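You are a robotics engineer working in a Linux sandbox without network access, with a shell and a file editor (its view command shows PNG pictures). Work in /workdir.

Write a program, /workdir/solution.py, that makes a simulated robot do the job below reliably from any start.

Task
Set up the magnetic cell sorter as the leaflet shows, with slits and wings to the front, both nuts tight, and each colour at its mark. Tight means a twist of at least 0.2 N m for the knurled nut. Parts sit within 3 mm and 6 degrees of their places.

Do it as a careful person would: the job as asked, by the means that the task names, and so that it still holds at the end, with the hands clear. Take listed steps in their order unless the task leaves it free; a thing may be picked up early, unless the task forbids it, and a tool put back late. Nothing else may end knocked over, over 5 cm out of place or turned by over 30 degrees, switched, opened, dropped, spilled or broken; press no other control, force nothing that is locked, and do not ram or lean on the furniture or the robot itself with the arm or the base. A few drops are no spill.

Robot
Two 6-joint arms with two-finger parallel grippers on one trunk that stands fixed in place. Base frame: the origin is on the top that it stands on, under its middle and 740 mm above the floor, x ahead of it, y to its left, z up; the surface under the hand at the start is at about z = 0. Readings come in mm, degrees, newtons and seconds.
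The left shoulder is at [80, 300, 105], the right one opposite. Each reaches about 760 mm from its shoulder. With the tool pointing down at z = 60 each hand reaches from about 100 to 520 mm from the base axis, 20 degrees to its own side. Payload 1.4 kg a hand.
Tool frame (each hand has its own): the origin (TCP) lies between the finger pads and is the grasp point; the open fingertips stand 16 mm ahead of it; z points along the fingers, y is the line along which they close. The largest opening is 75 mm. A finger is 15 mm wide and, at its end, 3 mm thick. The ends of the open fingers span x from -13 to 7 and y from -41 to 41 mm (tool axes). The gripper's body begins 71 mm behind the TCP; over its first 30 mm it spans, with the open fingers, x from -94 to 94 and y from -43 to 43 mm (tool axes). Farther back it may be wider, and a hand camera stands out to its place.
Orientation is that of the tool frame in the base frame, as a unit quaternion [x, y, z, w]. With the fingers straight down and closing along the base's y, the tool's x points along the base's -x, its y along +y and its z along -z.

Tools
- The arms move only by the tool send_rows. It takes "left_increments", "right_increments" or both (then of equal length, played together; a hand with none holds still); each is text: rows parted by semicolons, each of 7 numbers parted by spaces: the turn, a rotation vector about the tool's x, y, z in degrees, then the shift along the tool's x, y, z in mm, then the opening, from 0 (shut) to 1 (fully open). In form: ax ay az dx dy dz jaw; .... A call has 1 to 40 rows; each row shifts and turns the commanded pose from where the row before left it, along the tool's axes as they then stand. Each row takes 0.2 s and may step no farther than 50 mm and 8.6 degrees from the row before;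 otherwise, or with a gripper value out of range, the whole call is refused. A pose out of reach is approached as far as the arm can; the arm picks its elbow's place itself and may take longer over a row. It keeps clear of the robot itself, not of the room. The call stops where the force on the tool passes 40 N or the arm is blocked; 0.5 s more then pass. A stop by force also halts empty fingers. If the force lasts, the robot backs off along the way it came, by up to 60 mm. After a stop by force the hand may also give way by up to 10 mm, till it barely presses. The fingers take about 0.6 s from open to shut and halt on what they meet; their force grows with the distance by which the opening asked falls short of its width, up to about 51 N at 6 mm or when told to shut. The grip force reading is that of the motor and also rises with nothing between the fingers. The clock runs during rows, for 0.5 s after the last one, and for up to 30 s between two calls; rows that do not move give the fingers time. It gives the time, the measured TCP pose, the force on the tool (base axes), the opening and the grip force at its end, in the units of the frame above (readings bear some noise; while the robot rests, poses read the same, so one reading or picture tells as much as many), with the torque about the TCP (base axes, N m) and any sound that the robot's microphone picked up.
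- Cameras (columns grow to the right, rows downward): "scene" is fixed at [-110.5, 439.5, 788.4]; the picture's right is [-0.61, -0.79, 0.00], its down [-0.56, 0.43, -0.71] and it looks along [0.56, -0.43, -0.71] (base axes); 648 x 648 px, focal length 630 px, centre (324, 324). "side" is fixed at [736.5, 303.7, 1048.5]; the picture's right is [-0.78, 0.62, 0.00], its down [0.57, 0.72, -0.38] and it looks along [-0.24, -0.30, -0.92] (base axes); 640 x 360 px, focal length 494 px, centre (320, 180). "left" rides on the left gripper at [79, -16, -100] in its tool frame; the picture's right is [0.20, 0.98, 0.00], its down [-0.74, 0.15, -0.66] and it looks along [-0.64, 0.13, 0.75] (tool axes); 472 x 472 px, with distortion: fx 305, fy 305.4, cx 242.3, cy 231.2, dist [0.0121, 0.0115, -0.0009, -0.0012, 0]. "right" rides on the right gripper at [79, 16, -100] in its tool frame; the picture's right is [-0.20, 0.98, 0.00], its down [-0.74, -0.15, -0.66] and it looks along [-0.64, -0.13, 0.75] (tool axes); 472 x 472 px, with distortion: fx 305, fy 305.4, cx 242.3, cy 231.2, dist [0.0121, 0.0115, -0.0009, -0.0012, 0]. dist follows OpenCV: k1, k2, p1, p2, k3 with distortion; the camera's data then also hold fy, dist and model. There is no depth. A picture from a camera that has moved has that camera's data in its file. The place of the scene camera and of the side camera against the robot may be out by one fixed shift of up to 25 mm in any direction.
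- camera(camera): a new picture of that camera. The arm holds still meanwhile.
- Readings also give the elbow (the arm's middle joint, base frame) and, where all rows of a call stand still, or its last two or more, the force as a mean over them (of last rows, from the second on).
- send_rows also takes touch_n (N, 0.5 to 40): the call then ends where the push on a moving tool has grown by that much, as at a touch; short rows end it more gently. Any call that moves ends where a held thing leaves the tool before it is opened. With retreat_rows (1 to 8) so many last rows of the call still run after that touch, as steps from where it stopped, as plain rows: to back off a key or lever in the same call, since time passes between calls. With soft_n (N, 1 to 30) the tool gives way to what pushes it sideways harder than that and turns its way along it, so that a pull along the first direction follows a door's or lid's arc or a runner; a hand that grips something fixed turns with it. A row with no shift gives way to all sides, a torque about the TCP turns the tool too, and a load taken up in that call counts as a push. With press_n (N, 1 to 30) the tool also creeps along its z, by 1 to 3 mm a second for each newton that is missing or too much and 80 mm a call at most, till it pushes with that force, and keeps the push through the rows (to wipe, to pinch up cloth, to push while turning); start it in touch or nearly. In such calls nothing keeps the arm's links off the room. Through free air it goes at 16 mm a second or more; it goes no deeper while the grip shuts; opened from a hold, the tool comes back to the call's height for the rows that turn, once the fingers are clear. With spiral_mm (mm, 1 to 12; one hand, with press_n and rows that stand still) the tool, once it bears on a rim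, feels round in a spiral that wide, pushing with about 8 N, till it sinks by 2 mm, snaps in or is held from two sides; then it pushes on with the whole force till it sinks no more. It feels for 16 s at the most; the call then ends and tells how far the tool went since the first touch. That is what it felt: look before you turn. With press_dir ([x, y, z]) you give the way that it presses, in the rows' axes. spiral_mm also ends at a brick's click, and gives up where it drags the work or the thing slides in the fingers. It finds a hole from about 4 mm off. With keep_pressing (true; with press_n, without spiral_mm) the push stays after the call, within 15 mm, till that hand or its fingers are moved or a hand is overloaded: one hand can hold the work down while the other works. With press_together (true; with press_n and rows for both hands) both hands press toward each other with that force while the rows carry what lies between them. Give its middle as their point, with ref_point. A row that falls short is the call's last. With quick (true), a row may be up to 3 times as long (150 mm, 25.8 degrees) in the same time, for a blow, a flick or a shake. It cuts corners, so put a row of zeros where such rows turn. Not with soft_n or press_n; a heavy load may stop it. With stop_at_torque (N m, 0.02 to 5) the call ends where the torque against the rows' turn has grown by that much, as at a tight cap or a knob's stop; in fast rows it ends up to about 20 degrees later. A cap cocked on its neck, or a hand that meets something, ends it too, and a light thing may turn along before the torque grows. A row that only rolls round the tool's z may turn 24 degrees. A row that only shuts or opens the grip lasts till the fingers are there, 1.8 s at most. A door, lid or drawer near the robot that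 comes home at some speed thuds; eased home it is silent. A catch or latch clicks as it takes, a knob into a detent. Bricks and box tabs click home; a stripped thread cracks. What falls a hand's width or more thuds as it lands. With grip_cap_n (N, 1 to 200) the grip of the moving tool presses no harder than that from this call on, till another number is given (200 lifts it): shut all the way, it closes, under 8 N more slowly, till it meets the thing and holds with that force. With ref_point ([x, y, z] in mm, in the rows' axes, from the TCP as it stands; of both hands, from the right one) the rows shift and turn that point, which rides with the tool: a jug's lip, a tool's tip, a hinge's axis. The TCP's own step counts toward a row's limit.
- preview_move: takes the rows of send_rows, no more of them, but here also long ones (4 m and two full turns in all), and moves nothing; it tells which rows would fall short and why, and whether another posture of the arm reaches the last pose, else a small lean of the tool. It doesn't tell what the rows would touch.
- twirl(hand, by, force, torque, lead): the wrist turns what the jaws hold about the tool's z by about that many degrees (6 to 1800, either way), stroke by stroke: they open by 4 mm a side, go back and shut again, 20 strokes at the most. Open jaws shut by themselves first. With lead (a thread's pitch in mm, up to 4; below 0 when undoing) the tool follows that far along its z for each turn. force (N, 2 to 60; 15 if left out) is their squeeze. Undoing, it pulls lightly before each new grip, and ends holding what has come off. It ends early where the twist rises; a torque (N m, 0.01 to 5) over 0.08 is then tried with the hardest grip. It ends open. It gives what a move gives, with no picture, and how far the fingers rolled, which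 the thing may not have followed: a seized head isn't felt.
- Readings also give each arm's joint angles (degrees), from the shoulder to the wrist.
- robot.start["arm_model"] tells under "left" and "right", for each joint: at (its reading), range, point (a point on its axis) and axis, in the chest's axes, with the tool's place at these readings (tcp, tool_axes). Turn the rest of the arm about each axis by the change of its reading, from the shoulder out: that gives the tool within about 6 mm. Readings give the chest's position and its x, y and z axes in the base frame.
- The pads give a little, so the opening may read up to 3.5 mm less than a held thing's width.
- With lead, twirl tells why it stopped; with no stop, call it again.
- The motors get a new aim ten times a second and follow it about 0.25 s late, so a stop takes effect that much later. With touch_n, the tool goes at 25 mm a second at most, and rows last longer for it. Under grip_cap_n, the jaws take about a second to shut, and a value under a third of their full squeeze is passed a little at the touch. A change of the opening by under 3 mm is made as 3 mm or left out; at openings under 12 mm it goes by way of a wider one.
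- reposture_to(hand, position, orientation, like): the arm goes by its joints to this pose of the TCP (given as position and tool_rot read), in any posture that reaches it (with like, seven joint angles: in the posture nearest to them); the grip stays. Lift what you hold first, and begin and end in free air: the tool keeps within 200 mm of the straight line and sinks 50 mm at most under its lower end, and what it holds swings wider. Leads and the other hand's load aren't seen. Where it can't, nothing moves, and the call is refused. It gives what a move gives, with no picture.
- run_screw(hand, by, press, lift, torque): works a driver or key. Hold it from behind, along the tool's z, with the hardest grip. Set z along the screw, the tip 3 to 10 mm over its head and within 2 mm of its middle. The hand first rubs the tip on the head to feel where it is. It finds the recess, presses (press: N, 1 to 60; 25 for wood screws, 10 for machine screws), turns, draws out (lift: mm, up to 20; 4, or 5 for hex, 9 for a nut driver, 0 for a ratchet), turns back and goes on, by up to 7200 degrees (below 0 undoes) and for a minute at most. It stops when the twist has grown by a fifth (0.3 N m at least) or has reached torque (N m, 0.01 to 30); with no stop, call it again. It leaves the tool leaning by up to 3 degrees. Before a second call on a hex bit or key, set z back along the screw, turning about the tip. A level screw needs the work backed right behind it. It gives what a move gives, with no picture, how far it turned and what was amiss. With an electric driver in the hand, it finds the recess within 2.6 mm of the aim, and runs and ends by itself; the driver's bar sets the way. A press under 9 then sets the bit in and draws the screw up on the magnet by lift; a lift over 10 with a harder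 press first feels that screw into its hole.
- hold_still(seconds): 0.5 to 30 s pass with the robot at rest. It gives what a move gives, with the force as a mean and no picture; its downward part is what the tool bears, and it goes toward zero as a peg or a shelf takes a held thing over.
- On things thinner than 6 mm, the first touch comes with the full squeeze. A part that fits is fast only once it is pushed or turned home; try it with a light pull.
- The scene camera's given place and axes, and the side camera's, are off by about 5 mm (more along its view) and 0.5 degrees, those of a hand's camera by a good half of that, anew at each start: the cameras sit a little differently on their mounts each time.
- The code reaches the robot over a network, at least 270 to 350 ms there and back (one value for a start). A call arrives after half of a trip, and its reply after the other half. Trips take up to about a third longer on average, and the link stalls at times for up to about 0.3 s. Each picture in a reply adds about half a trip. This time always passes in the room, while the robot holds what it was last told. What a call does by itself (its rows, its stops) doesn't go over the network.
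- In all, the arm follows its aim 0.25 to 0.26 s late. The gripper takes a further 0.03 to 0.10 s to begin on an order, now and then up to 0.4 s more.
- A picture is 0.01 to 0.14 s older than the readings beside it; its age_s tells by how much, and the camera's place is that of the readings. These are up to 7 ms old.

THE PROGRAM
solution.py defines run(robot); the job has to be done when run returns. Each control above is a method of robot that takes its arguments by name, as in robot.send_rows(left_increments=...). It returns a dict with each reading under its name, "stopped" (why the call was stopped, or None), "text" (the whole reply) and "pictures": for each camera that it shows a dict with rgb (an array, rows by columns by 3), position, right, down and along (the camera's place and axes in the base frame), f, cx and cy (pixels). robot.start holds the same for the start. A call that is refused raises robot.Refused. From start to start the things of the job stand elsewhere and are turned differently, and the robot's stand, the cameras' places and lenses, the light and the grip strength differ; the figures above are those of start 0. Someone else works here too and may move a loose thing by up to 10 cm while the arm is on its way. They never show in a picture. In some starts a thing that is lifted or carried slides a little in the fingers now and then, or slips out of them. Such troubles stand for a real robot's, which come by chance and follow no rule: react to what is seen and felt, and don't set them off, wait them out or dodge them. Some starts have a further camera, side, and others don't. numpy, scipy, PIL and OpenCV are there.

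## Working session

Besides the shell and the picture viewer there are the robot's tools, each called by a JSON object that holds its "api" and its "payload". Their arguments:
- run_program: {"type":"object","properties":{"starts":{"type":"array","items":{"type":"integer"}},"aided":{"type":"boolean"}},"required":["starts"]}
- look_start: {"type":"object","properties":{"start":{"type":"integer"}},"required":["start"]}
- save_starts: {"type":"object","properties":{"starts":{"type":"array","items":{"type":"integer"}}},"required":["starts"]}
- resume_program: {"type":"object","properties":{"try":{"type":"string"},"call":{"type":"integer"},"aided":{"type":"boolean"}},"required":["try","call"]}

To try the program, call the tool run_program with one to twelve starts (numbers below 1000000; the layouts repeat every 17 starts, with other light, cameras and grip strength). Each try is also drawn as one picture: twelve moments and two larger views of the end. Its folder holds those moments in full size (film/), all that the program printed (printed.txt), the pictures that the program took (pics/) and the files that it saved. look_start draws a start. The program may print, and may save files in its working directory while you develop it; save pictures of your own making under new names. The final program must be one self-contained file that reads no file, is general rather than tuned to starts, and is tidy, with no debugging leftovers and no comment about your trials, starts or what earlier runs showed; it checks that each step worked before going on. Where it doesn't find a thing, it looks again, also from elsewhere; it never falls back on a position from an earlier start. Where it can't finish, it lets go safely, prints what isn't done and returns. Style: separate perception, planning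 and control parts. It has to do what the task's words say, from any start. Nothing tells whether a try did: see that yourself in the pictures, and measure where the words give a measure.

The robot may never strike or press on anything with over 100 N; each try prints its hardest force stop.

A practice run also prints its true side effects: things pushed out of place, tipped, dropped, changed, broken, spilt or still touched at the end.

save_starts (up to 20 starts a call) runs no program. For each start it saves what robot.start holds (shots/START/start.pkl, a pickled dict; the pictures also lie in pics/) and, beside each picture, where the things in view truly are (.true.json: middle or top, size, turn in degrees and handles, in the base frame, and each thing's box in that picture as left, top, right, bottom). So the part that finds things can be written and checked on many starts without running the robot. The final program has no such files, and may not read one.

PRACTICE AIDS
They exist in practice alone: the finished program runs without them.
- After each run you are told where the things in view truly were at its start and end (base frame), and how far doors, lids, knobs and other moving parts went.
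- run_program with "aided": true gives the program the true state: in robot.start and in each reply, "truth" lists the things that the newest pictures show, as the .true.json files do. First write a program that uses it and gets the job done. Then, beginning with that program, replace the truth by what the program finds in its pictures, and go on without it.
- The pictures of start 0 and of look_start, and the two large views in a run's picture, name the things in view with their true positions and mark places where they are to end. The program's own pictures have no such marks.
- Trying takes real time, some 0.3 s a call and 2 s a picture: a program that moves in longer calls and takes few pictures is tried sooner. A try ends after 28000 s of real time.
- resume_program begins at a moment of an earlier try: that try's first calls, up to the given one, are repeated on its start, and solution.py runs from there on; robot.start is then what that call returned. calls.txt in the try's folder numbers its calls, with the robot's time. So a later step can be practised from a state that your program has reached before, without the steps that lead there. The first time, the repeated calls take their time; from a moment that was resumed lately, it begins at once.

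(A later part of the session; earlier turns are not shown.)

```bash
cd /workdir && cat src/e_world.py
```

```text
# ----------------------------------------------- perception: the world model

SEATED = (0.4, 0.4, 0.3, 0.3, 0.3, 0.5)


def resting(shift, turn):
    """The doubt about a thing that lies flat on the table."""
    return (shift, shift, 0.02, 0.01, 0.01, turn)


def levelled(T, z=0.0):
    return flat_pose(*T[:2, 3], yaw_of(T), z)


class Belief:
    """A joint Gaussian over small corrections to everything that is estimated."""

    SIZE = 260

    def __init__(self):
        self.P = np.zeros((self.SIZE, self.SIZE))
        self.owners, self.used = [], 0

    def add(self, owner, size):
        block = slice(self.used, self.used + size)
        self.owners.append((owner, block))
        self.used += size
        return block

    def zeros(self):
        return np.zeros((6, self.SIZE))

    def reset(self, block, sigma):
        self.P[block] = self.P[:, block] = 0
        self.widen(block, sigma)

    def widen(self, block, sigma):
        sigma = np.asarray(sigma, float)
        self.P[block, block] += np.diag(sigma ** 2) if sigma.ndim == 1 else sigma

    def replace(self, block, J):
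        """The block's error becomes J times the present errors."""
        self.P[block] = J @ self.P
        self.P[:, block] = self.P @ J.T

    def update(self, measure, H, g):
        """Take in the likelihood exp(g'y - y'Hy/2), where measure() gives y and its Jacobian."""
        done = np.zeros(self.SIZE)
        for _ in range(4):
            y, J = measure()
            PJ = self.P @ J.T
            K = PJ @ np.linalg.inv(np.eye(len(H)) + H @ J @ PJ)
            step = K @ (g - H @ (y - J @ done)) - done
            for owner, block in self.owners:
                owner.correct(step[block])
            done += step
            if np.abs(step).max() < 0.3:
                break
        self.P -= K @ H @ PJ.T
        self.P = (self.P + self.P.T) / 2


class FixedCamera:
    SIGMA = (14, 14, 14, 0.6, 0.6, 0.6)

    def __init__(self, belief, stated):
        self.belief, self.T, self.block = belief, stated, belief.add(self, 6)
        self.forget()

    def forget(self):
        self.belief.reset(self.block, self.SIGMA)

    def correct(self, step):
        self.T = self.T @ twist(step)

    def camera(self):
        J = self.belief.zeros()
        J[:, self.block] = adjoint(self.T)
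        return self.T, J


class ArmModel:
    """Where an arm truly is: its readings plus the errors of its foot, its joints and its camera mount.

    Each joint has five error terms: offset, gain, give under weight, play, and a part that fades with posture.
    """

    MIDDLE = np.array([20.0, 20.0, 85.0, 60.0, 90.0, 0.0])
    USUAL = np.array([[0, 0.3, -1.0, 0.7, -0.2, 0], [0, 0.27, -0.12, 0, -0.1, 0], [0, 0.05, 0.27, 0.38, 0.6, 0],
                      [-0.11, -0.05, -0.02, -0.02, -0.04, -0.03], [0, 0, 0, 0, 0, 0]], float)
    SPREAD = np.array([[0.6, 0.8, 1.2, 1.8, 1.3, 2.4], [0.1, 0.3, 0.3, 0.4, 0.3, 0.1], [0, 0.1, 0.15, 0.3, 0.4, 0.2],
                       [0.04, 0.03, 0.02, 0.03, 0.04, 0.04], [0.04, 0.04, 0.05, 0.07, 0.07, 0.07]], float)
    USUAL_FOOT, FOOT = (3.0, 0.0, -2.0, 0.0, -1.0, 0.0), (7, 3, 2.5, 0.25, 0.35, 0.3)
    MOUNT = (1.5, 1.5, 3.6, 0.25, 0.2, 0.2)
    PLAY = 0.13

    def __init__(self, belief, hand, reading, camera):
        self.belief, self.hand, self.kin = belief, hand, Kinematics(hand)
        root = pose(p=self.kin.root)
        self.foot, self.terms = root @ twist(self.USUAL_FOOT) @ inv(root), self.USUAL.copy()
        self.stated_mount = inv(reading) @ camera
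        self.mount = self.stated_mount
        self.q, self.side = self.kin.inverse(reading)[0], np.zeros(6)
        self.width, self.load = 75.0, 0.0
        self.block = belief.add(self, 42)
        self.fading = slice(self.block.stop - 6, self.block.stop)
        self.forget()

    def forget(self):
        self.belief.reset(self.block, np.concatenate([self.FOOT, self.MOUNT, self.SPREAD.ravel()]))

    def correct(self, step):
        root = pose(p=self.kin.root)
        self.foot = self.foot @ root @ twist(step[:6]) @ inv(root)
        self.mount = self.mount @ twist(step[6:12])
        self.terms += step[12:].reshape(5, 6)

    def side_after(self, path):
        """On which side of its play each joint stands after going through these joint angles."""
        side, q = self.side, self.q
        for to in path:
            side, q = np.clip(side + (to - q) / self.PLAY, -1, 1), to
        return side

    def moved(self, q, side):
        keep = np.exp(-np.linalg.norm(q - self.q) / 25.0)
        self.terms[4] *= keep
        self.belief.P[self.fading] *= keep
        self.belief.P[:, self.fading] *= keep
        self.belief.widen(self.fading, self.SPREAD[4] * np.sqrt(1 - keep ** 2))
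        self.q, self.side = q, side

    def factors(self, q, side):
        return np.array([np.ones(6), (q - self.MIDDLE) / 57.3, self.kin.gravity(q, self.load), side, np.ones(6)])

    def error(self, q, side):
        return (self.terms * self.factors(q, side)).sum(0)

    def true_joints(self):
        return self.q + self.error(self.q, self.side)

    def reading_for(self, q):
        """What the joints read when they truly stand at q."""
        return q - self.error(q - self.terms[0], self.side)

    def pose(self):
        return self.foot @ self.kin.forward(self.true_joints())

    def root(self):
        """Where the arm's upright axis stands on the table."""
        return planar(apply(self.foot, self.kin.root))

    def frame(self):
        """The tool's true pose, and how it moves (in the base frame) with each error."""
        factors = self.factors(self.q, self.side)
        at, along, T = self.kin.axes(self.q + (self.terms * factors).sum(0))
        screws = adjoint(self.foot) @ np.vstack([np.radians(np.cross(at, along)).T, along.T])
        J = self.belief.zeros()
        J[:, self.block] = np.hstack([adjoint(self.foot @ pose(p=self.kin.root)), np.zeros((6, 6))]
                                     + [screws * f for f in factors])
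        return self.foot @ T, J

    def camera(self):
        T, J = self.frame()
        J[:, self.block.start + 6:self.block.start + 12] = adjoint(T @ self.mount)
        return T @ self.mount, J


class Thing:
    """A rigid thing whose pose is given in the frame of its parent: the table (None), a thing or an arm."""

    def __init__(self, belief, kind, shape, colour=None):
        self.belief, self.kind, self.shape, self.colour = belief, kind, shape, colour
        self.name = f"{colour} {kind}" if kind in ("tube", "strainer") else kind
        self.parent = self.local = self.origin = None
        self.seated, self.misses = False, 0
        self.block = belief.add(self, 6)

    @property
    def known(self):
        return self.local is not None

    @property
    def small(self):
        return self.kind in ("tube", "strainer", "nut", "column")

    @property
    def held(self):
        return isinstance(self.parent, ArmModel) or (self.parent is not None and self.parent.held)

    def lineage(self):
        """The things that it rests on, from the table up, and itself."""
        return (self.parent.lineage() if isinstance(self.parent, Thing) else []) + [self]

    def middle(self):
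        return apply(self.pose(), self.shape.ball()[0])

    def correct(self, step):
        if self.known and step.any():
            self.local = self.local @ twist(step)

    def pose(self):
        return self.local if self.parent is None else self.parent.pose() @ self.local

    def frame(self):
        T, J = (np.eye(4), self.belief.zeros()) if self.parent is None else self.parent.frame()
        T = T @ self.local
        J[:, self.block] = adjoint(T)
        return T, J

    def put(self, parent, local, sigma):
        """Start afresh from a pose; sigma is given along the parent's axes."""
        self.parent, self.local = parent, np.array(local, float)
        self.belief.reset(self.block, np.zeros(6))
        self.loosen(sigma)

    def loosen(self, sigma):
        turn = adjoint(pose(self.local[:3, :3].T))
        self.belief.widen(self.block, turn @ np.diag(np.square(sigma, dtype=float)) @ turn.T)

    def hand_to(self, parent):
        """Keep the pose, but from now on move with another parent."""
        T, J = self.frame()
        P, JP = (np.eye(4), self.belief.zeros()) if parent is None else parent.frame()
        self.belief.replace(self.block, adjoint(inv(T)) @ (J - JP))
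        self.parent, self.local = parent, inv(P) @ T


def relative(frame, of):
    """The pose of one frame in another, with the Jacobian along its own axes."""
    (C, JC), (T, JT) = frame(), of()
    return inv(C) @ T, adjoint(inv(T)) @ (JT - JC)


class Fit:
    """A shape's outline matched to the edges of a picture, from a pose A (camera frame) with covariance S."""

    NOISE, NUISANCE = 0.45, np.array([0.15, 0.15, 0.2, 0.35])

    def __init__(self, picture, shape, A, S, shown):
        self.picture, self.shape, self.A, self.shown = picture, shape, A, shown
        self.S = S + np.diag([1e-4] * 6)
        self.start, self.weight = A, np.zeros(0)
        self.quality = self.count = self.share = self.surprise = 0.0
        if self.choose_points():
            doubt = self.doubt(self.S)
            if doubt > 1.3:
                doubt = self.search()
            for reach in [r for r in (9.0, 6.0, 4.0) if r < 3.5 * doubt] + [3.0, 2.0, 2.0]:
                if reach > 2.0 and not self.choose_points():
                    break
                self.refine(reach)

    def choose_points(self):
        points = self.shape.outline(inv(self.A)[:3, 3])
        self.points = points[self.shown(self.A, points[:, :3])]
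        self.share = len(self.points) / max(len(points), 1)
        if len(self.points) < 8:
            self.quality = self.count = 0.0
            return False
        self.linearise()
        return True

    def linearise(self):
        R, P = self.A[:3, :3], self.points
        X = apply(self.A, P[:, :3])
        self.uv, self.n = self.picture.normals(X, P[:, 3:6] @ R.T, P[:, 6:9] @ R.T)
        self.J = self.slopes(X, P[:, :3], self.n)
        self.weight = P[:, 12] * np.clip(Shape.STEP * self.picture.f[0] / X[:, 2] / 3.0, 0.3, 1.3)

    def slopes(self, X, P, n):
        """Pixels moved along n for each small motion of the shape."""
        nf = n * self.picture.f
        g = np.column_stack([nf / X[:, 2:], -(nf * X[:, :2]).sum(1) / X[:, 2] ** 2]) @ self.A[:3, :3]
        return np.hstack([g, np.radians(np.cross(P, g))])

    def doubt(self, S):
        return float(np.sqrt(np.percentile(((self.J @ S) * self.J).sum(1), 85)))

    def search(self):
        """Slide the outline over the picture to where it agrees best; gives the doubt that is left, in pixels."""
        middle = np.tile(self.points[:, :3].mean(0), (2, 1))
        J = self.slopes(apply(self.A, middle), middle, np.eye(2))
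        spread = J @ self.S @ J.T + 0.5 * np.eye(2)
        radius = min(3.2 * np.sqrt(np.linalg.eigvalsh(spread)[1]), 40.0)
        steps = np.arange(-16, 17) * max(1.0, radius / 16)
        shifts = np.stack(np.meshgrid(steps, steps), -1).reshape(-1, 2)
        far = ((shifts @ np.linalg.inv(spread)) * shifts).sum(1)
        shifts, far = shifts[far < 11], far[far < 11]
        some = slice(None, None, len(self.uv) // 110 + 1)
        score = self.weight[some] @ self.picture.agreement(self.uv[some], self.n[some], self.points[some, 9:12], shifts)
        gain = self.S @ J.T @ np.linalg.inv(spread)
        self.A = self.A @ twist(gain @ shifts[(score / self.weight[some].sum() - 0.004 * far).argmax()])
        return self.doubt(self.S - gain @ J @ self.S)

    def refine(self, reach):
        self.linearise()
        offset, clear, lighter = self.picture.edges(self.uv, self.n, self.points[:, 9:12], reach)
        J = np.column_stack([self.J, self.n, np.ones(len(offset)), lighter])
        prior = np.zeros((10, 10))
        prior[:6, :6], prior[6:, 6:] = np.linalg.inv(self.S), np.diag(self.NUISANCE ** -2)
        away = np.concatenate([untwist(inv(self.start) @ self.A), np.zeros(4)])
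        x = np.zeros(10)
        for scale in (0.6, 0.35, 0.25):
            w = self.weight * clear / (1 + ((offset - J @ x) / (scale * reach)) ** 2) ** 1.5 / self.NOISE ** 2
            H, g = J.T @ (J * w[:, None]), J.T @ (w * offset)
            x = np.linalg.solve(H + prior, g - prior @ away)
        self.A = self.A @ twist(x[:6])
        self.residual, self.used = offset - J @ x, w
        self.count = self.weight @ (clear * (np.abs(self.residual) < 1.0))
        self.quality = self.count / self.weight.sum()
        self.surprise = float((away + x)[:6] @ prior[:6, :6] @ (away + x)[:6])
        spare = H[:6, 6:] @ np.linalg.inv((H + prior)[6:, 6:])
        self.H = H[:6, :6] - spare @ H[6:, :6]
        self.g = g[:6] - spare @ g[6:] - self.H @ x[:6]

    def verdict(self, small):
        """True where the shape is there, False where it should show but does not, else None."""
        if self.quality > 0.55 and self.count > (7 if small else 25) and self.surprise < 22:
            return True
        if self.share > 0.5 and self.weight.sum() > (9 if small else 40) and (self.quality < 0.4 or self.surprise >= 22):
            return False
        return None

    def score(self):
        """Matched outline less unmatched outline."""
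        return self.count * (2 - 1 / self.quality) if self.quality else -np.inf

    def likelihood(self):
        """Information and gradient about the fitted pose, allowing for flaws in the shape."""
        middle, radius = self.shape.ball()
        flaws = np.diag(np.square([0.12] * 3 + [min(0.4, 12.0 / radius)] * 3))
        depth = (middle - inv(self.A)[:3, 3]) * min(0.02, 0.5 / radius)
        flaws[:3, :3] += np.outer(depth, depth)
        soften = np.linalg.inv(np.eye(6) + self.H @ flaws)
        H = soften @ self.H
        return (H + H.T) / 2, soften @ self.g


class View:
    """A picture, and how the arms stood when it was taken."""

    def __init__(self, picture, stance):
        self.picture, self.name, self.stance, self.T = picture, picture.name, stance, picture.stated
        self.verdict, self.screens = {}, []


class World:
    """The estimate of the arms, the cameras and the things on the table."""

    NUDGE = resting(3.0, 2.0)

    def __init__(self, start):
        self.belief = belief = Belief()
        pictures = {name: Picture(name, data) for name, data in start["pictures"].items()}
        self.arms = {hand: ArmModel(belief, hand, read_pose(start, hand), pictures[hand].stated) for hand in HANDS}
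        self.cameras = {name: self.arms.get(name) or FixedCamera(belief, p.stated) for name, p in pictures.items()}
        self.greys = {}
        self.stand, self.rack = Thing(belief, "stand", stand_shape()), Thing(belief, "rack", rack_shape())
        self.bar = Thing(belief, "bar", bar_shape())
        self.nuts = [Thing(belief, "nut", nut_shape()) for _ in range(2)]
        self.tubes = [Thing(belief, "tube", tube_shape(c), c) for c in COLOURS]
        self.columns = [Thing(belief, "column", column_shape()) for _ in range(4)]
        self.strainers = [Thing(belief, "strainer", strainer_shape(c), c) for c in COLOURS]
        self.tube_holder = Thing(belief, "tube holder", holder_shape(-18.7, 18.7, 29.1))
        self.column_holder = Thing(belief, "column holder", holder_shape(-14.6, 21.3, 49.2))
        self.spare_holder = Thing(belief, "spare holder", holder_shape(-19.0, 19.0, 16.0, True))
        self.leaflet = Thing(belief, "leaflet", leaflet_shape())
        self.things = [self.stand, self.bar, self.rack, self.column_holder, self.tube_holder, self.spare_holder,
                       *self.tubes, *self.strainers, *self.nuts, *self.columns, self.leaflet]
        self.ground = np.zeros((0, 3))
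        self.table = np.array([(x, y, 0.0) for x in (40, 80) for y in (-280, 280)])
        for arm in self.arms.values():
            self.claim(arm.kin.spheres(arm.q)[0], 58.0)
            self.claim([arm.kin.root], 115.0)

    def claim(self, points, margin):
        """Count the room round these points as part of the work place."""
        ring = margin * axis_rot(2, np.arange(0, 360, 30))[:, :, 0]
        ground = np.vstack([self.ground, (np.asarray(points)[:, None] + ring).reshape(-1, 3)])
        self.ground = ground[ConvexHull(ground[:, :2]).vertices]

    def inland(self, points):
        """How far points lie inside what is known to be table."""
        edge = ConvexHull(self.table[:, :2]).equations
        return -(points[..., :2] @ edge[:, :2].T + edge[:, 2]).max(-1)

    def known(self):
        return [t for t in self.things if t.known]

    def held_by(self, hand):
        return next((t for t in self.things if t.parent is self.arms[hand]), None)

    def view(self, name, data):
        picture = Picture(name, data)
        if name in self.arms:
            arm = self.arms[name]
            arm.moved(arm.kin.inverse(picture.stated @ inv(arm.stated_mount))[0], arm.side)
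        view = View(picture, self.stance())
        view.T = self.cameras[name].camera()[0]
        grey = picture.table_colour(view.T)
        if grey is not None:
            self.greys[name] = grey
        picture.balance(self.greys.get(name, np.full(3, Picture.GREY)))
        return view

    def stance(self):
        return {hand: (arm.q, arm.side, arm.width, arm.load) for hand, arm in self.arms.items()}

    def assume(self, stance):
        for hand, (q, side, width, load) in stance.items():
            arm = self.arms[hand]
            arm.moved(q, side)
            arm.width, arm.load = width, load

    @contextmanager
    def meanwhile(self):
        """For work on earlier views; afterwards the arms' models stand as the arms do."""
        stance = self.stance()
        yield
        self.assume(stance)

    def recall(self, view):
        """Put the arms' models back to how they stood for a view."""
        self.assume(view.stance)
        view.T = self.cameras[view.name].camera()[0]

    def screens(self, view):
        """Everything that can hide something in a view: (thing, shape, pose in the camera's frame)."""
        back = inv(view.T)
        found = [(t, t.shape, back @ t.pose()) for t in self.known()]
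        for hand, arm in self.arms.items():
            found.append((arm, gripper_shape(round(arm.width)), back @ arm.pose()))
            if hand != view.name:
                found.append((arm, limb_shape(arm.kin, arm.true_joints()), back @ arm.foot))
        return [(owner, shape, inv(A), apply(A, shape.ball()[0]), shape.ball()[1]) for owner, shape, A in found]

    @staticmethod
    def clear(picture, screens, X, but=None):
        """Which points (camera frame) lie in the picture with nothing in front of them."""
        ok = picture.sees(X)
        rays, depth = unit(X), np.linalg.norm(X, axis=1)
        for owner, shape, back, middle, radius in screens:
            along = rays @ middle
            near = ok & (middle @ middle - along ** 2 < (radius + 3) ** 2) & (along - radius < depth)
            if owner is not but and near.any():
                ok[near] = ~shape.hides(back[:3, 3], apply(back, X[near]), 1.0)
        return ok

    def shown(self, view, thing, screens):
        return lambda A, P: (self.clear(view.picture, screens, apply(A, P), thing)
                             & ~thing.shape.hides(inv(A)[:3, 3], P, -0.4))

    def fit(self, view, thing, screens, guess=None, sigma=np.zeros(6)):
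        """Match a thing where it is believed to be, or else at a guessed pose in the base frame; sigma adds to the doubt."""
        camera = self.cameras[view.name].camera
        A, J = relative(camera, thing.frame if guess is None else lambda: (guess, self.belief.zeros()))
        S = 2.0 * J @ self.belief.P @ J.T
        if guess is not None:
            S[:2] = S[:, :2] = 0
        turn = adjoint(pose((view.T @ A)[:3, :3].T))
        return Fit(view.picture, thing.shape, A, S + turn @ np.diag(np.square(sigma, dtype=float)) @ turn.T,
                   self.shown(view, thing, screens))

    def verdict(self, view, thing, fit):
        """As the fit's own verdict, but a match with a like thing that is known to be there does not count."""
        middle = apply(view.T @ fit.A, thing.shape.ball()[0])
        if any(t is not thing and t.name == thing.name and np.linalg.norm(t.middle() - middle) < 12.0 for t in self.known()):
            return False
        return fit.verdict(thing.small)

    def follow(self, view, thing, screens):
        """Match a thing where it is believed to be, or a little off that where it shows clearly that it was nudged."""
        fit = self.fit(view, thing, screens)
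        if view.name in HANDS and thing.parent is None and fit.share > 0.3 and (fit.quality < 0.7 or fit.surprise > 14.0):
            wide = self.fit(view, thing, screens, sigma=self.NUDGE)
            if self.verdict(view, thing, wide) and wide.quality > max(0.7, fit.quality + (0.15 if fit.surprise < 14.0 else -0.05)):
                thing.loosen(self.NUDGE)
                return wide
        return fit

    def plausible(self, view, thing, fit):
        """Whether a match that was found without the belief's help agrees with it."""
        A, J = relative(self.cameras[view.name].camera, thing.frame)
        H, y = fit.likelihood()[0], untwist(inv(fit.A) @ A)
        return y @ np.linalg.solve(np.eye(6) + 2.0 * H @ J @ self.belief.P @ J.T, H @ y) < 25

    def accept(self, view, thing, fit):
        camera = self.cameras[view.name].camera

        def measure():
            A, J = relative(camera, thing.frame)
            return untwist(inv(fit.A) @ A), J

        self.belief.update(measure, *fit.likelihood())
        view.T = camera()[0]

    def sight_fingers(self, view):
        """The open fingers tell how the hand's camera sits on its mount."""
        arm = self.arms.get(view.name)
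        if arm is not None and arm.width > 74:
            A, J = relative(arm.camera, arm.frame)
            fit = Fit(view.picture, gripper_shape(75), A, 2.0 * J @ self.belief.P @ J.T,
                      lambda A, P: view.picture.sees(apply(A, P)))
            if fit.quality > 0.6:
                self.accept(view, arm, fit)

    def observe(self, view, things):
        """Take in what a view shows of these things; gives for each True (seen), False (not there) or None."""
        self.recall(view)
        verdict, screens = {}, None
        for thing in things:
            if thing.known:
                screens = screens or self.screens(view)
                fit = self.follow(view, thing, screens)
                verdict[thing] = self.verdict(view, thing, fit)
                if verdict[thing]:
                    before = view.T
                    self.accept(view, thing, fit)
                    screens = screens if np.abs(untwist(inv(before) @ view.T)).max() < 0.3 else None
        return verdict
```

```bash
cd /workdir && cat src/f_find.py; cat dev/overlay.py
```

```text
# ------------------------------------------------ perception: finding things

class Finder:
    """Finds things anywhere on the table, from views whose cameras are roughly known."""

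    REGION = np.array([[-120.0, -760.0], [1000.0, 560.0]])
    MIDDLE = {"tube": 55.5, "strainer": 18.0, "nut": 10.0}
    PRINTS = {"red": ((135, 209), (0, 116), (-134, 27), (1, 218), (-133, 118), (134, 115), (0, 34)),
              "purple": ((135, 48), (-133, 151), (1, 61))}

    def __init__(self, world):
        self.world = world

    @staticmethod
    def on_level(view, uv, z):
        """Where the rays of pixels meet a level plane; far away for those that do not."""
        d = view.picture.rays(uv) @ view.T[:3, :3].T
        return view.T[:3, 3] + d * (z - view.T[2, 3]) / np.minimum(d[..., 2:], -1e-3)

    def patches(self, view, colour, z, least, most):
        """Middles of the patches of a colour that would measure least to most mm across at a height."""
        found = []
        for blob in view.picture.blobs(colour, 0.25, 5):
            uv = (blob.min(0) + blob.max(0)) / 2
            p = self.on_level(view, uv, z)
            size = np.ptp(blob, axis=0).max() * apply(inv(view.T), p)[2] / view.picture.f[0]
            if least < size < most and self.inside(p):
                found.append(p)
        return found

    def inside(self, p):
        return bool((p[:2] > self.REGION[0]).all() and (p[:2] < self.REGION[1]).all())

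    # -- large things, each from one view

    def beam_guesses(self, view, thing):
        colour, length, top = ("red", 158.0, RACK_TOP) if thing.kind == "rack" else ("purple", 224.0, BAR_TOP)
        for blob in view.picture.blobs(colour, 0.25, 80):
            points = self.on_level(view, blob[::len(blob) // 1500 + 1], 0.7 * top)[:, :2]
            (x, y), (a, b), yaw = cv2.minAreaRect(points.astype(np.float32))
            a, b, yaw = (a, b, yaw) if a > b else (b, a, yaw + 90)
            if 0.5 * length < a < 1.2 * length + 50 and 22 < b < 110 and self.inside(np.array([x, y])):
                for along in (0,) if a > length - 8 else (-(length - a) / 2, (length - a) / 2):
                    for turn in (0, 180) if thing.kind == "bar" else (0,):
                        yield flat_pose(x, y, yaw) @ flat_pose(along, 0, turn), thing.shape

    def stand_guesses(self, view):
        """The four marks lie in a row; they also tell the order of the colours."""
        marks = [(c, p) for c in COLOURS for p in self.patches(view, c, BASE_TOP, 9, 36)]
        for first, a in marks:
            for last, b in marks:
                if first != last and abs(np.linalg.norm(b - a) - 3 * PITCH) < 18:
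                    between = [[c for c, p in marks if np.linalg.norm(p - a - (b - a) * k / 3) < 8] for k in (1, 2)]
                    if all(between) and len({first, last, between[0][0], between[1][0]}) == 4:
                        row = flat_pose(*(a + b)[:2] / 2, np.degrees(np.arctan2(*(b - a)[1::-1])))
                        yield row @ pose(p=(0, 40.8, 0)), stand_shape((first, between[0][0], between[1][0], last))

    def large(self, view, thing, screens):
        """The best match for the stand, the rack or the bar anywhere in a view, or None."""
        best, own = None, thing.shape
        for guess, thing.shape in list(self.stand_guesses(view) if thing.kind == "stand" else self.beam_guesses(view, thing)):
            fit = self.world.fit(view, thing, screens, guess, resting(5, 3))
            if fit.quality > 0.62 and fit.count > 30 and (best is None or fit.score() > best.score()):
                best = fit
        thing.shape = own
        return best

    # -- other things, from several views

    def judge(self, thing, guess, sigma, views, most=6):
        """Refine a guessed pose over the nearest views; gives the mean quality, the pose and the fits."""
        turn = adjoint(pose(guess[:3, :3].T))
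        S, fits = turn @ np.diag(np.square(sigma, dtype=float)) @ turn.T, []
        middle = apply(guess, thing.shape.ball()[0])
        for view in sorted(views, key=lambda v: np.linalg.norm(v.T[:3, 3] - middle) / v.picture.f[0]):
            A = inv(view.T) @ guess
            if len(fits) < most and view.picture.sees(apply(A, thing.shape.ball()[0]), -40):
                fit = Fit(view.picture, thing.shape, A, S + np.diag([0.5] * 3 + [0] * 3),
                          self.world.shown(view, thing, view.screens))
                if fit.share > 0.45:
                    fits.append(fit)
                    if fit.quality > 0.5:
                        guess = view.T @ fit.A
                        S = S @ np.linalg.inv(np.eye(6) + 0.3 * fit.likelihood()[0] @ S)
        return (sum(f.quality for f in fits) / (len(fits) + 0.3)), guess, fits

    def spots(self, views, colour, z, size):
        """Places at a height where the views agree on a small patch of a colour, best first."""
        seen = [[p for p in self.patches(v, colour, z, 0.35 * size, 1.7 * size)
                 if self.world.clear(v.picture, v.screens, apply(inv(v.T), p[None]))[0]] for v in views]
        ranked = []
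        for p in [p for some in seen for p in some]:
            near = [min(some, key=lambda s: np.linalg.norm(s - p)) if some else None for some in seen]
            agree = [q is not None and np.linalg.norm(q - p) < 9 for q in near]
            against = sum(self.world.clear(v.picture, v.screens, apply(inv(v.T), p[None]))[0]
                          for v, yes in zip(views, agree) if not yes)
            ranked.append((sum(agree) - 0.5 * against, np.mean([q for q, yes in zip(near, agree) if yes], 0)))
        best = []
        for score, p in sorted(ranked, key=lambda r: -r[0]):
            if score > 0 and all(np.linalg.norm(p - q) > 14 for q in best):
                best.append(p)
        return best

    def postures(self, thing, views, foot=0.0, lying=True):
        """(quality, pose) for the places where a small coloured thing may stand or lie, best first."""
        colour, middle = thing.colour or "brass", self.MIDDLE[thing.kind]
        radius = thing.shape.drums[0][4]
        found = []
        for p in self.spots(views, colour, foot + middle, 27)[:5]:
            quality, T, _ = self.judge(thing, pose(p=(p[0], p[1], foot)), resting(3, 0.1), views)
            found.append((quality, levelled(T, foot)))
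        if lying:
            for p in self.spots(views, colour, radius, 27)[:5]:
                tries = [flat_pose(p[0], p[1], yaw, radius) @ pose(axis_rot(1, 90)) @ pose(p=(0, 0, -middle))
                         for yaw in range(0, 360, 30)]
                T = max((self.judge(thing, T, (3, 3, 0.2, 0.3, 0.3, 12), views, 2)[:2] for T in tries), key=lambda r: r[0])[1]
                quality, T, _ = self.judge(thing, T, (2, 2, 0.3, 1, 1, 6), views)
                found.append((quality - (0.15 if thing.kind == "nut" else 0.03), T))
        return sorted(found, key=lambda r: -r[0])

    def slab_guesses(self, thing, views, count=4):
        """Poses where the views, laid onto the height of a holder's top, show a light oblong of its size."""
        cell, (lo, hi) = 4.0, (thing.shape.corners.min(0), thing.shape.corners.max(0))
        grid = np.stack(np.meshgrid(*[np.arange(a, b, cell) for a, b in self.REGION.T], [hi[2]], indexing="ij"), -1)[:, :, 0]
        total, shown = np.zeros((2,) + grid.shape[:2], np.float32), np.full(grid.shape[:2], 1.0, np.float32)
        for view in views:
            X = apply(inv(view.T), grid)
            ok = self.world.clear(view.picture, view.screens, X[::3, ::3].reshape(-1, 3)).reshape(X[::3, ::3].shape[:2])
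            ok = cv2.erode(np.kron(ok, np.ones((3, 3), np.uint8))[:len(X), :X.shape[1]], np.ones((5, 5)))
            light = cv2.GaussianBlur(view.picture.sample(view.picture.project(X).clip(-9, 9999)).min(-1), (0, 0), 0.7)
            slope = np.array(np.gradient(light))
            total += ok * slope / (np.hypot(*slope) + 8.0)
            shown += ok
        slope, rim = total / shown, thing.shape.points[thing.shape.points[:, 11] > 0]
        found, half = [], int(hi[0] / cell) + 4
        for yaw in range(0, 180, 3):
            R = axis_rot(2, yaw)
            at = ((rim[:, :3] - (lo + hi) / 2) @ R.T / cell).round().astype(int) + half
            kernels = np.zeros((2, 2 * half + 1, 2 * half + 1), np.float32)
            for k in (0, 1):
                np.add.at(kernels[k], (at[:, 0], at[:, 1]), -(rim[:, 6:9] @ R.T)[:, k])
            score = sum(cv2.filter2D(slope[k], -1, kernels[k]) for k in (0, 1))
            for _ in range(3):
                i, j = np.unravel_index(score.argmax(), score.shape)
                found.append((score[i, j], flat_pose(*grid[i, j, :2], yaw)))
                score[max(i - 8, 0):i + 9, max(j - 8, 0):j + 9] = 0
        best = []
        for _, T in sorted(found, key=lambda r: -r[0]):
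            if len(best) < count and all(np.linalg.norm(T[:3, 3] - B[:3, 3]) > 25 for B in best):
                best.append(T)
        return [T @ pose(p=-(lo + hi) / 2 * (1, 1, 0)) for T in best]

    def leaflet_guesses(self, views, count=4):
        """Poses that lay the leaflet's red and purple drawings onto patches of these colours."""
        marks = {colour: np.array([on_leaflet(*at) for at in places]) for colour, places in self.PRINTS.items()}
        turns, guesses = axis_rot(2, np.arange(0, 360, 6)), []
        for colour, points in marks.items():
            for point in points[:3]:
                for p in self.spots(views, colour, point[2], 40)[:4]:
                    guesses.append(pose(turns, (p - turns @ point) * (1, 1, 0)))
        if not guesses:
            return []
        guesses, score = np.concatenate(guesses), 0
        for view in views:
            A = inv(view.T) @ guesses
            facing = inv(A)[:, 1, 3] < 0.58 * inv(A)[:, 2, 3] - 50
            for colour, points in marks.items():
                apart = cv2.distanceTransform((~view.picture.mask(colour, 0.2)).astype(np.uint8), cv2.DIST_L2, 3)
                X = carry(A, points)
                miss = view.picture.sample(view.picture.project(X).clip(-9, 9999), apart) * X[..., 2] / view.picture.f[0]
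                score = score + (view.picture.sees(X) * facing[:, None] * (np.exp(-(miss / 12) ** 2) - 0.3)).sum(1)
        return guesses[np.argsort(-score)[:count]]

    # -- the whole table

    def settle(self, views):
        for view in views:
            self.world.recall(view)
            view.screens = self.world.screens(view)

    def track_large(self, view):
        """Find or follow the stand, the bar and the rack, and with them correct the view's camera."""
        world, seen = self.world, False
        for thing in (world.stand, world.bar, world.rack):
            if world.observe(view, [thing]).get(thing):
                seen = True
                continue
            fit = self.large(view, thing, world.screens(view))
            if fit is None:
                continue
            if not thing.known:
                T = view.T @ fit.A
                thing.shape = fit.shape
                thing.put(None, levelled(T), resting(60, 20))
            if world.plausible(view, thing, fit):
                world.accept(view, thing, fit)
                seen = True
        return seen

    def find_small(self, things, views):
        """Give each of these tubes, strainers and nuts the best place that nothing else has taken."""
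        offers = []
        for thing in things:
            thing.local = None
        self.settle(views)
        for key in {(t.kind, t.colour) for t in things}:
            alike = [t for t in things if (t.kind, t.colour) == key]
            foot = HOLDER_FLOOR.get(key[0], 0.0)
            offers += [(quality, T, alike) for quality, T in self.postures(alike[0], views, foot)]
        for quality, T, alike in sorted(offers, key=lambda offer: -offer[0]):
            thing = next((t for t in alike if not t.known), None)
            if thing is not None and quality > 0.5:
                middle = apply(T, (0, 0, self.MIDDLE[thing.kind]))
                if all(t.shape.distance(apply(inv(t.pose()), middle)) > 3 for t in self.world.known()
                       if t.small or thing.kind != "tube"):
                    thing.put(None, T, resting(2, 0.1) if T[2, 2] > 0.7 else (2, 2, 0.5, 2, 2, 5))

    def find_fixture(self, thing, guesses, views, sigma, least=0.6):
        rough = [self.judge(thing, T, sigma, views, 3)[:2] for T in guesses]
        fine = [self.judge(thing, T, resting(2, 1), views, 8) for _, T in sorted(rough, key=lambda r: -r[0])[:4]]
        quality, T, _ = max(fine, key=lambda r: r[0], default=(0, None, None))
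        if quality > least:
            thing.put(None, levelled(T), resting(2, 1))
            self.settle(views)

    def find_columns(self, views):
        """The columns stand off the middle of their holder, which tells its front."""
        holder, columns = self.world.column_holder, self.world.columns
        self.find_fixture(holder, self.slab_guesses(holder, views), views, resting(3, 2))
        if holder.known:
            ways = (holder.local, holder.local @ flat_pose(0, 2 * holder.shape.ball()[0][1], 180))
            merit = [sum(self.judge(columns[0], T @ holder_slot("column", i), resting(0.7, 0.1), views, 8)[0]
                         for i in range(4)) for T in ways]
            holder.put(None, ways[np.argmax(merit)], resting(2, 1))
            for i, column in enumerate(columns):
                column.put(holder, holder_slot("column", i), (0.3, 0.3, 0.1, 0.4, 0.4, 1.5))

    def find_tubes(self, views):
        """Find the holder, by its tubes if they show well, and tell which colour stands in which hole."""
        holder, tubes = self.world.tube_holder, self.world.tubes
        at = np.array([p[:2] for t in tubes for p in self.spots(views, t.colour, HOLDER_FLOOR["tube"] + self.MIDDLE["tube"], 27)[:1]])
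        guesses = self.slab_guesses(holder, views)
        if len(at) == 4:
            along = np.linalg.svd(at - at.mean(0))[2][0]
            guesses.append(flat_pose(*at.mean(0), np.degrees(np.arctan2(along[1], along[0]))))
        best = (2.0, None, None)
        for guess in guesses:
            quality, T, _ = self.judge(holder, guess, resting(3, 2), views, 8)
            if quality > 0.3:
                merit = np.array([[self.colour_share(t, T @ holder_slot("tube", i), views) for i in range(4)] for t in tubes])
                rows, holes = linear_sum_assignment(-merit)
                best = max(best, (quality + merit[rows, holes].sum(), T, holes), key=lambda r: r[0])
        if best[1] is not None:
            holder.put(None, levelled(best[1]), resting(2, 1))
            for tube, hole in zip(tubes, best[2]):
                tube.put(holder, holder_slot("tube", hole), (0.3, 0.3, 0.1, 0.7, 0.7, 0.1))

    def colour_share(self, thing, T, views):
        """In what share of the views that show it the middle of a thing has its colour."""
        hits = []
        for view in views:
            X = apply(inv(view.T) @ T, [(0, 0, self.MIDDLE[thing.kind])])
            if self.world.clear(view.picture, view.screens, X, thing)[0]:
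                x, y = view.picture.project(X)[0].round().astype(int)
                hits.append(view.picture.mask(thing.colour, 0.2)[y - 2:y + 3, x - 2:x + 3].any())
        return sum(hits) / (len(hits) + 0.3)

    def find_rest(self, views):
        world = self.world
        self.settle(views)
        if not world.leaflet.known:
            self.find_fixture(world.leaflet, self.leaflet_guesses(views), views, resting(7, 4), 0.45)
        if not world.column_holder.known:
            self.find_columns(views)
        if not world.tube_holder.known:
            self.find_tubes(views)
        if not world.spare_holder.known:
            self.settle(views)
            self.find_fixture(world.spare_holder, self.slab_guesses(world.spare_holder, views), views, resting(3, 2))
        self.find_small([t for t in world.tubes + world.strainers + world.nuts if not t.known], views)

    def build(self, views):
        """Work out the cameras' errors and the places of all things from the views of a survey."""
        world = self.world
        for view in views:
            world.recall(view)
            world.sight_fingers(view)
        waiting = sorted(views, key=lambda v: v.name in HANDS)
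        for _ in range(2):
            waiting = [view for view in waiting if not self.track_large(view)]
        self.find_rest(views)
        for camera in world.cameras.values():
            camera.forget()
        for thing in world.known():
            if thing.parent is None and thing.local[2, 2] > 0.7:
                thing.put(None, thing.local, resting(8, 3))
        for view in views:
            world.recall(view)
            world.sight_fingers(view)
        for things in ([world.stand, world.bar, world.rack, world.column_holder, world.tube_holder, world.spare_holder],
                       world.tubes + world.strainers + world.nuts):
            for view in views:
                world.observe(view, things)
        self.chart(views)

    def chart(self, views):
        """The table reaches at least round the things, and between their extremes as far as it looks bare."""
        world = self.world
        self.settle(views)
        for thing in world.known():
            corners = apply(thing.pose(), thing.shape.corners)
            world.claim(corners, 5.0 if thing is world.leaflet else 90.0)
            world.table = np.vstack([world.table, corners])
        lo, hi = world.table.min(0), world.table.max(0)
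        grid = np.stack(np.meshgrid(np.arange(lo[0], hi[0], 20.0), np.arange(lo[1], hi[1], 20.0), [0.0]), -1).reshape(-1, 3)
        points, votes = grid[:, None] + 25.0 * axis_rot(2, [0, 90, 180, 270])[:, :, 0], 0
        for view in views:
            X = apply(inv(view.T), points)
            rgb = view.picture.sample(view.picture.project(X).clip(-9, 9999)) / Picture.GREY
            bare = (np.abs(rgb.mean(-1) - 1.0) < 0.3) & (np.ptp(rgb, axis=-1) < 0.1)
            votes = votes + world.clear(view.picture, view.screens, X.reshape(-1, 3)).reshape(bare.shape) * np.where(bare, 1, -1)
        world.table = np.vstack([world.table, grid[(votes > 0).all(1)]])
        world.table = world.table[ConvexHull(world.table[:, :2]).vertices]
        world.claim(world.table, 5.0)

    # -- things that have moved

    def votes(self, thing, views):
        """In how many more of the views a thing shows at its believed place than is missed there."""
        verdicts = []
        for view in views:
            self.world.recall(view)
            verdicts.append(self.world.verdict(view, thing, self.world.fit(view, thing, self.world.screens(view))))
        return verdicts.count(True) - verdicts.count(False)

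    def recognise(self, thing, views, guesses):
        """Whether a thing shows where it is believed to be or, if it is lost, at one of these (support, pose) pairs."""
        if thing.known:
            return self.votes(thing, views) > 0
        for support, local in guesses:
            thing.put(support, local, SEATED if support else resting(2.0, 2.0))
            if self.votes(thing, views) > 0:
                return True
        thing.parent = thing.local = None
        return False

    def find_large(self, thing, views):
        found = []
        for view in views:
            self.world.recall(view)
            fit = self.large(view, thing, view.screens)
            found += [(fit.score(), view.T @ fit.A, fit.shape)] if fit else []
        if found:
            _, T, thing.shape = max(found, key=lambda r: r[0])
            thing.put(None, levelled(T), resting(4, 2))

    def find_holder(self, holder, views):
        """Find a holder that has been pushed; it is taken to have turned by less than a right angle."""
        before, middle = holder.local, holder.shape.ball()[0]
        guesses = [T for T in self.slab_guesses(holder, views, 8) if np.linalg.norm(T[:3, 3] - before[:3, 3]) < 130.0]
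        guesses = [T if T[:3, 0] @ before[:3, 0] > 0 else T @ flat_pose(0, 2 * middle[1], 180) for T in guesses]
        self.find_fixture(holder, guesses, views, resting(3, 2))

    def seek(self, thing, views):
        """Search the views for a thing; gives whether it was found. If not, the belief stays as it was."""
        world, parent, local = self.world, thing.parent, thing.local
        before = thing.pose() if thing.known else None
        self.settle(views)
        if thing.kind in ("stand", "rack", "bar"):
            self.find_large(thing, views)
        elif before is None and thing.kind not in ("strainer", "nut"):
            self.find_rest(views)
        elif thing.kind in self.MIDDLE:
            self.find_small([thing], views)
        elif thing.kind.endswith("holder"):
            self.find_holder(thing, views)
        if thing.known and thing.local is not local:
            for view in views:
                world.observe(view, [thing])
            if self.votes(thing, views) > 0:
                if parent is not None and np.abs(thing.pose()[:3, 2:] - before[:3, 2:]).max() < 3.0:
                    thing.put(parent, local, SEATED)
                thing.seated, thing.misses = thing.seated and thing.parent is not None, 0
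                return True
        if local is None:
            thing.local = None
        else:
            thing.put(parent, local, SEATED if parent else resting(1.0, 0.5))
        return False


# ================= development overlay (not part of the program) =================
import pickle, io, zlib, builtins, traceback, time as _time, os
class P_(pickle.Pickler):
    def persistent_id(s,o):
        if isinstance(o,Tap): return 'TAP'
        return o.__name__ if isinstance(o,type) and globals().get(o.__name__) is o else None
class U_(pickle.Unpickler):
    def persistent_load(s,n): return globals()[n]
def dumps(o):
    b=io.BytesIO();P_(b).dump(o);return zlib.compress(b.getvalue(),1)
def loads(f): return U_(io.BytesIO(zlib.decompress(open(f,'rb').read()))).load()
TAP=None
class Tap:
    def __init__(s,robot,record=True):
        s.robot,s.start,s.Refused,s.n,s.t,s.truth=robot,robot.start,robot.Refused,0,robot.start['time_s'],None
        s.log=open('log.txt' if record else os.devnull,'w',buffering=1);s.rec=open('replies.pkl' if record else os.devnull,'wb');s.keep('start',{},robot.start)
    def keep(s,name,kw,r):
        if 'pictures' in r: r=dict(r,pictures={c:dict(p,rgb=cv2.imencode('.png',np.asarray(p['rgb']))[1] if name=='start' else None) for c,p in r['pictures'].items()})
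        pickle.dump((name,kw,r),s.rec);s.rec.flush()
    def __getattr__(s,name):
        def call(**kw):
            try: r=getattr(s.robot,name)(**kw)
            except s.Refused as e: s.keep(name,kw,{'refused':str(e)});s.n+=1;note('REFUSED',name,e);raise
            s.n+=1;s.t=r.get('time_s',s.t);s.keep(name,kw,r)
            if r.get('truth'): s.truth=r['truth']
            if r.get('stopped') or 'out of reach' in r.get('text',''): note('STOP',r.get('stopped') or 'out of reach')
            if 'sound' in r.get('text','').lower(): note('SOUND',[l for l in r['text'].split('\n') if 'sound' in l.lower()])
            return r
        return call
def note(*a): builtins.print('[%d %.0fs]'%(TAP.n,TAP.t),*a,file=TAP.log)
def print(*a):
    note('>>',*a)
    if not str(a[0]).startswith(('Taking','Tight','Laying','Drawing','Moving','Setting')): builtins.print('[%d]'%TAP.n,*a)
def _f(v,n=1): return '('+' '.join('%.*f'%(n,x) for x in np.ravel(v))+')'
NAMES={'stand':'sorter stand','rack':'collecting rack','bar':'magnet bar','tube':'collecting tube','column':'separation column','strainer':'cell strainer','nut':'knurled nut'}
def versus(t):
    T=TAP.truth;T=T['things'] if isinstance(T,dict) else T
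    c=[x for x in T or () if x['name']==NAMES.get(t.kind)]
    if not c or not t.known: return ''
    m=t.middle();x=min(c,key=lambda x:np.linalg.norm(m-x['centre']))
    return 'err%s'%_f(m-x['centre'],0)+('' if t.kind in('tube','nut','strainer') else ' yaw %.0f'%wrap(yaw_of(t.pose())-x['yaw']))+(' TILT %d'%x['tilt'] if x['tilt']>3 else '')
def wrapm(cls,name,before=None,after=None):
    f=getattr(cls,name)
    def g(s,*a,**k):
        if before: before(s,*a,**k)
        r=f(s,*a,**k)
        if after: after(s,r,*a,**k)
        return r
    setattr(cls,name,g)
def _look(s,v,cam):
    w=s.world;h=[t for t in w.things if t.parent in w.arms.values()] or [t for t in [JOB.handler.touched] if t]
    note('  look',cam,'seen',sum(x is True for x in v.verdict.values()),'missed',[t.name for t,x in v.verdict.items() if x is False],'|',*['%s %s %s'%(t.name,v.verdict.get(t),versus(t)) for t in h+[w.stand]*(w.stand not in h)],*[_f(t.local[:3,3]) for t in h if t.known and (t.held or t.kind=='nut')])
wrapm(Scout,'look',after=_look)
def _tilt(T): return np.degrees(np.arccos(np.clip(-T[2,2],-1,1)))
wrapm(Handler,'grasp',before=lambda s,h,t,g,*a,**k:note(' grasp',h,t.name,_f(t.middle(),0),'tilt %.0f'%_tilt(t.pose()@g),'grip',_f(g[:3,3],0),'q',_f(s.drive.joints(h,t.pose()@g),0)))
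wrapm(Handler,'shut',after=lambda s,r,h,w,f:note('  shut %.1f'%s.world.arms[h].width))
wrapm(Handler,'lay',before=lambda s,h,t,p:note(' lay',t.name,_f(p[:2,3],0),'yaw %.0f'%yaw_of(p)))
wrapm(Handler,'lower',after=lambda s,r,h,t,p,d:note('  lower',r,_f(untwist(inv(p)@t.pose())),'F',_f(s.drive.reply[h+'_wrist_force'],0),'q',_f(s.world.arms[h].q,0)))
wrapm(Handler,'tow',before=lambda s,t:note(' tow',t.hand,t.post,_f(t.track[0][:2,3],0),'%.0f'%yaw_of(t.track[0]),'->',_f(t.track[-1][:2,3],0),'%.0f'%yaw_of(t.track[-1])))
wrapm(Handler,'drag',after=lambda s,r,h,T:note('  drag miss',_f(s.drive.miss(h,T[-1])),'F',_f(s.drive.reply[h+'_wrist_force'],0)))
wrapm(Handler,'rake',before=lambda s,t,p:note(' rake',p.hand,t.name,'gripped' if p.gripped else 'tip','tilt %.0f'%_tilt(p.tools[0]),_f(p.track[0][:2,3],0),'%.0f'%yaw_of(p.track[0]),'->',_f(p.track[-1][:2,3],0),'%.0f'%yaw_of(p.track[-1])))
wrapm(Driver,'settle',after=lambda s,r,h,T,point=(0,0,0),*a,**k:None if r else note('  unsettled',_f(s.miss(h,T,point))))
wrapm(Scout,'locate',after=lambda s,r,t,*a:note(' locate',t.name,r,*((_f(t.pose()[:3,3],0),'yaw %.0f up %.2f'%(yaw_of(t.pose()),t.pose()[2,2]),versus(t)) if t.known else ())))
wrapm(Tightener,'wrench',after=lambda s,r,h,*a:note('  wrench',r,'%.2f'%s.torque(h)))
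wrapm(Mover,'travel',after=lambda s,r,h,q:None if r else note('  no way',h,_f(s.world.arms[h].q,0),_f(q,0)))
def _survey(s,r):
    note('survey: unknown',[t.name for t in s.world.things if not t.known],*['%s %s'%(t.name,versus(t)) for t in (s.world.stand,s.world.rack,s.world.bar)],'lying',[t.name for t in s.world.known() if t.pose()[2,2]<.7])
wrapm(Scout,'survey',after=_survey)
def _save(s,*a):
    if TAP.record and TAP.n!=getattr(s,'saved',None):
        s.saved=TAP.n;s.drive.reply={k:v for k,v in s.drive.reply.items() if k!='pictures'};open('st%d.pkl'%TAP.n,'wb').write(dumps(s))
wrapm(Job,'step',before=_save)
_Job_init=Job.__init__
def _init(s,robot):
    global JOB
    JOB=s;_Job_init(s,robot)
Job.__init__=_init
_run=run
def run(robot,record=True):
    global TAP,JOB
    TAP=Tap(robot,record);TAP.record=record;t0=_time.process_time()
    try:
        if robot.start['time_s']>0:
            f=open('/workdir/dev/resume.txt').read().split();JOB=loads(f[0]);TAP.n=JOB.saved;JOB.drive.robot=TAP;open('resumed.txt','w').write(f[0]) if record else 0
            JOB.MOST_STEPS=int(f[1]) if len(f)>1 else 160
            JOB.work()
            if len(f)<2: JOB.finish()
        else: _run(TAP)
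    except Exception:
        if not record: raise
        note(traceback.format_exc());builtins.print(traceback.format_exc()[-700:])
    builtins.print('calls',TAP.n,'time %.0f cpu %.0f'%(TAP.t,_time.process_time()-t0))
```

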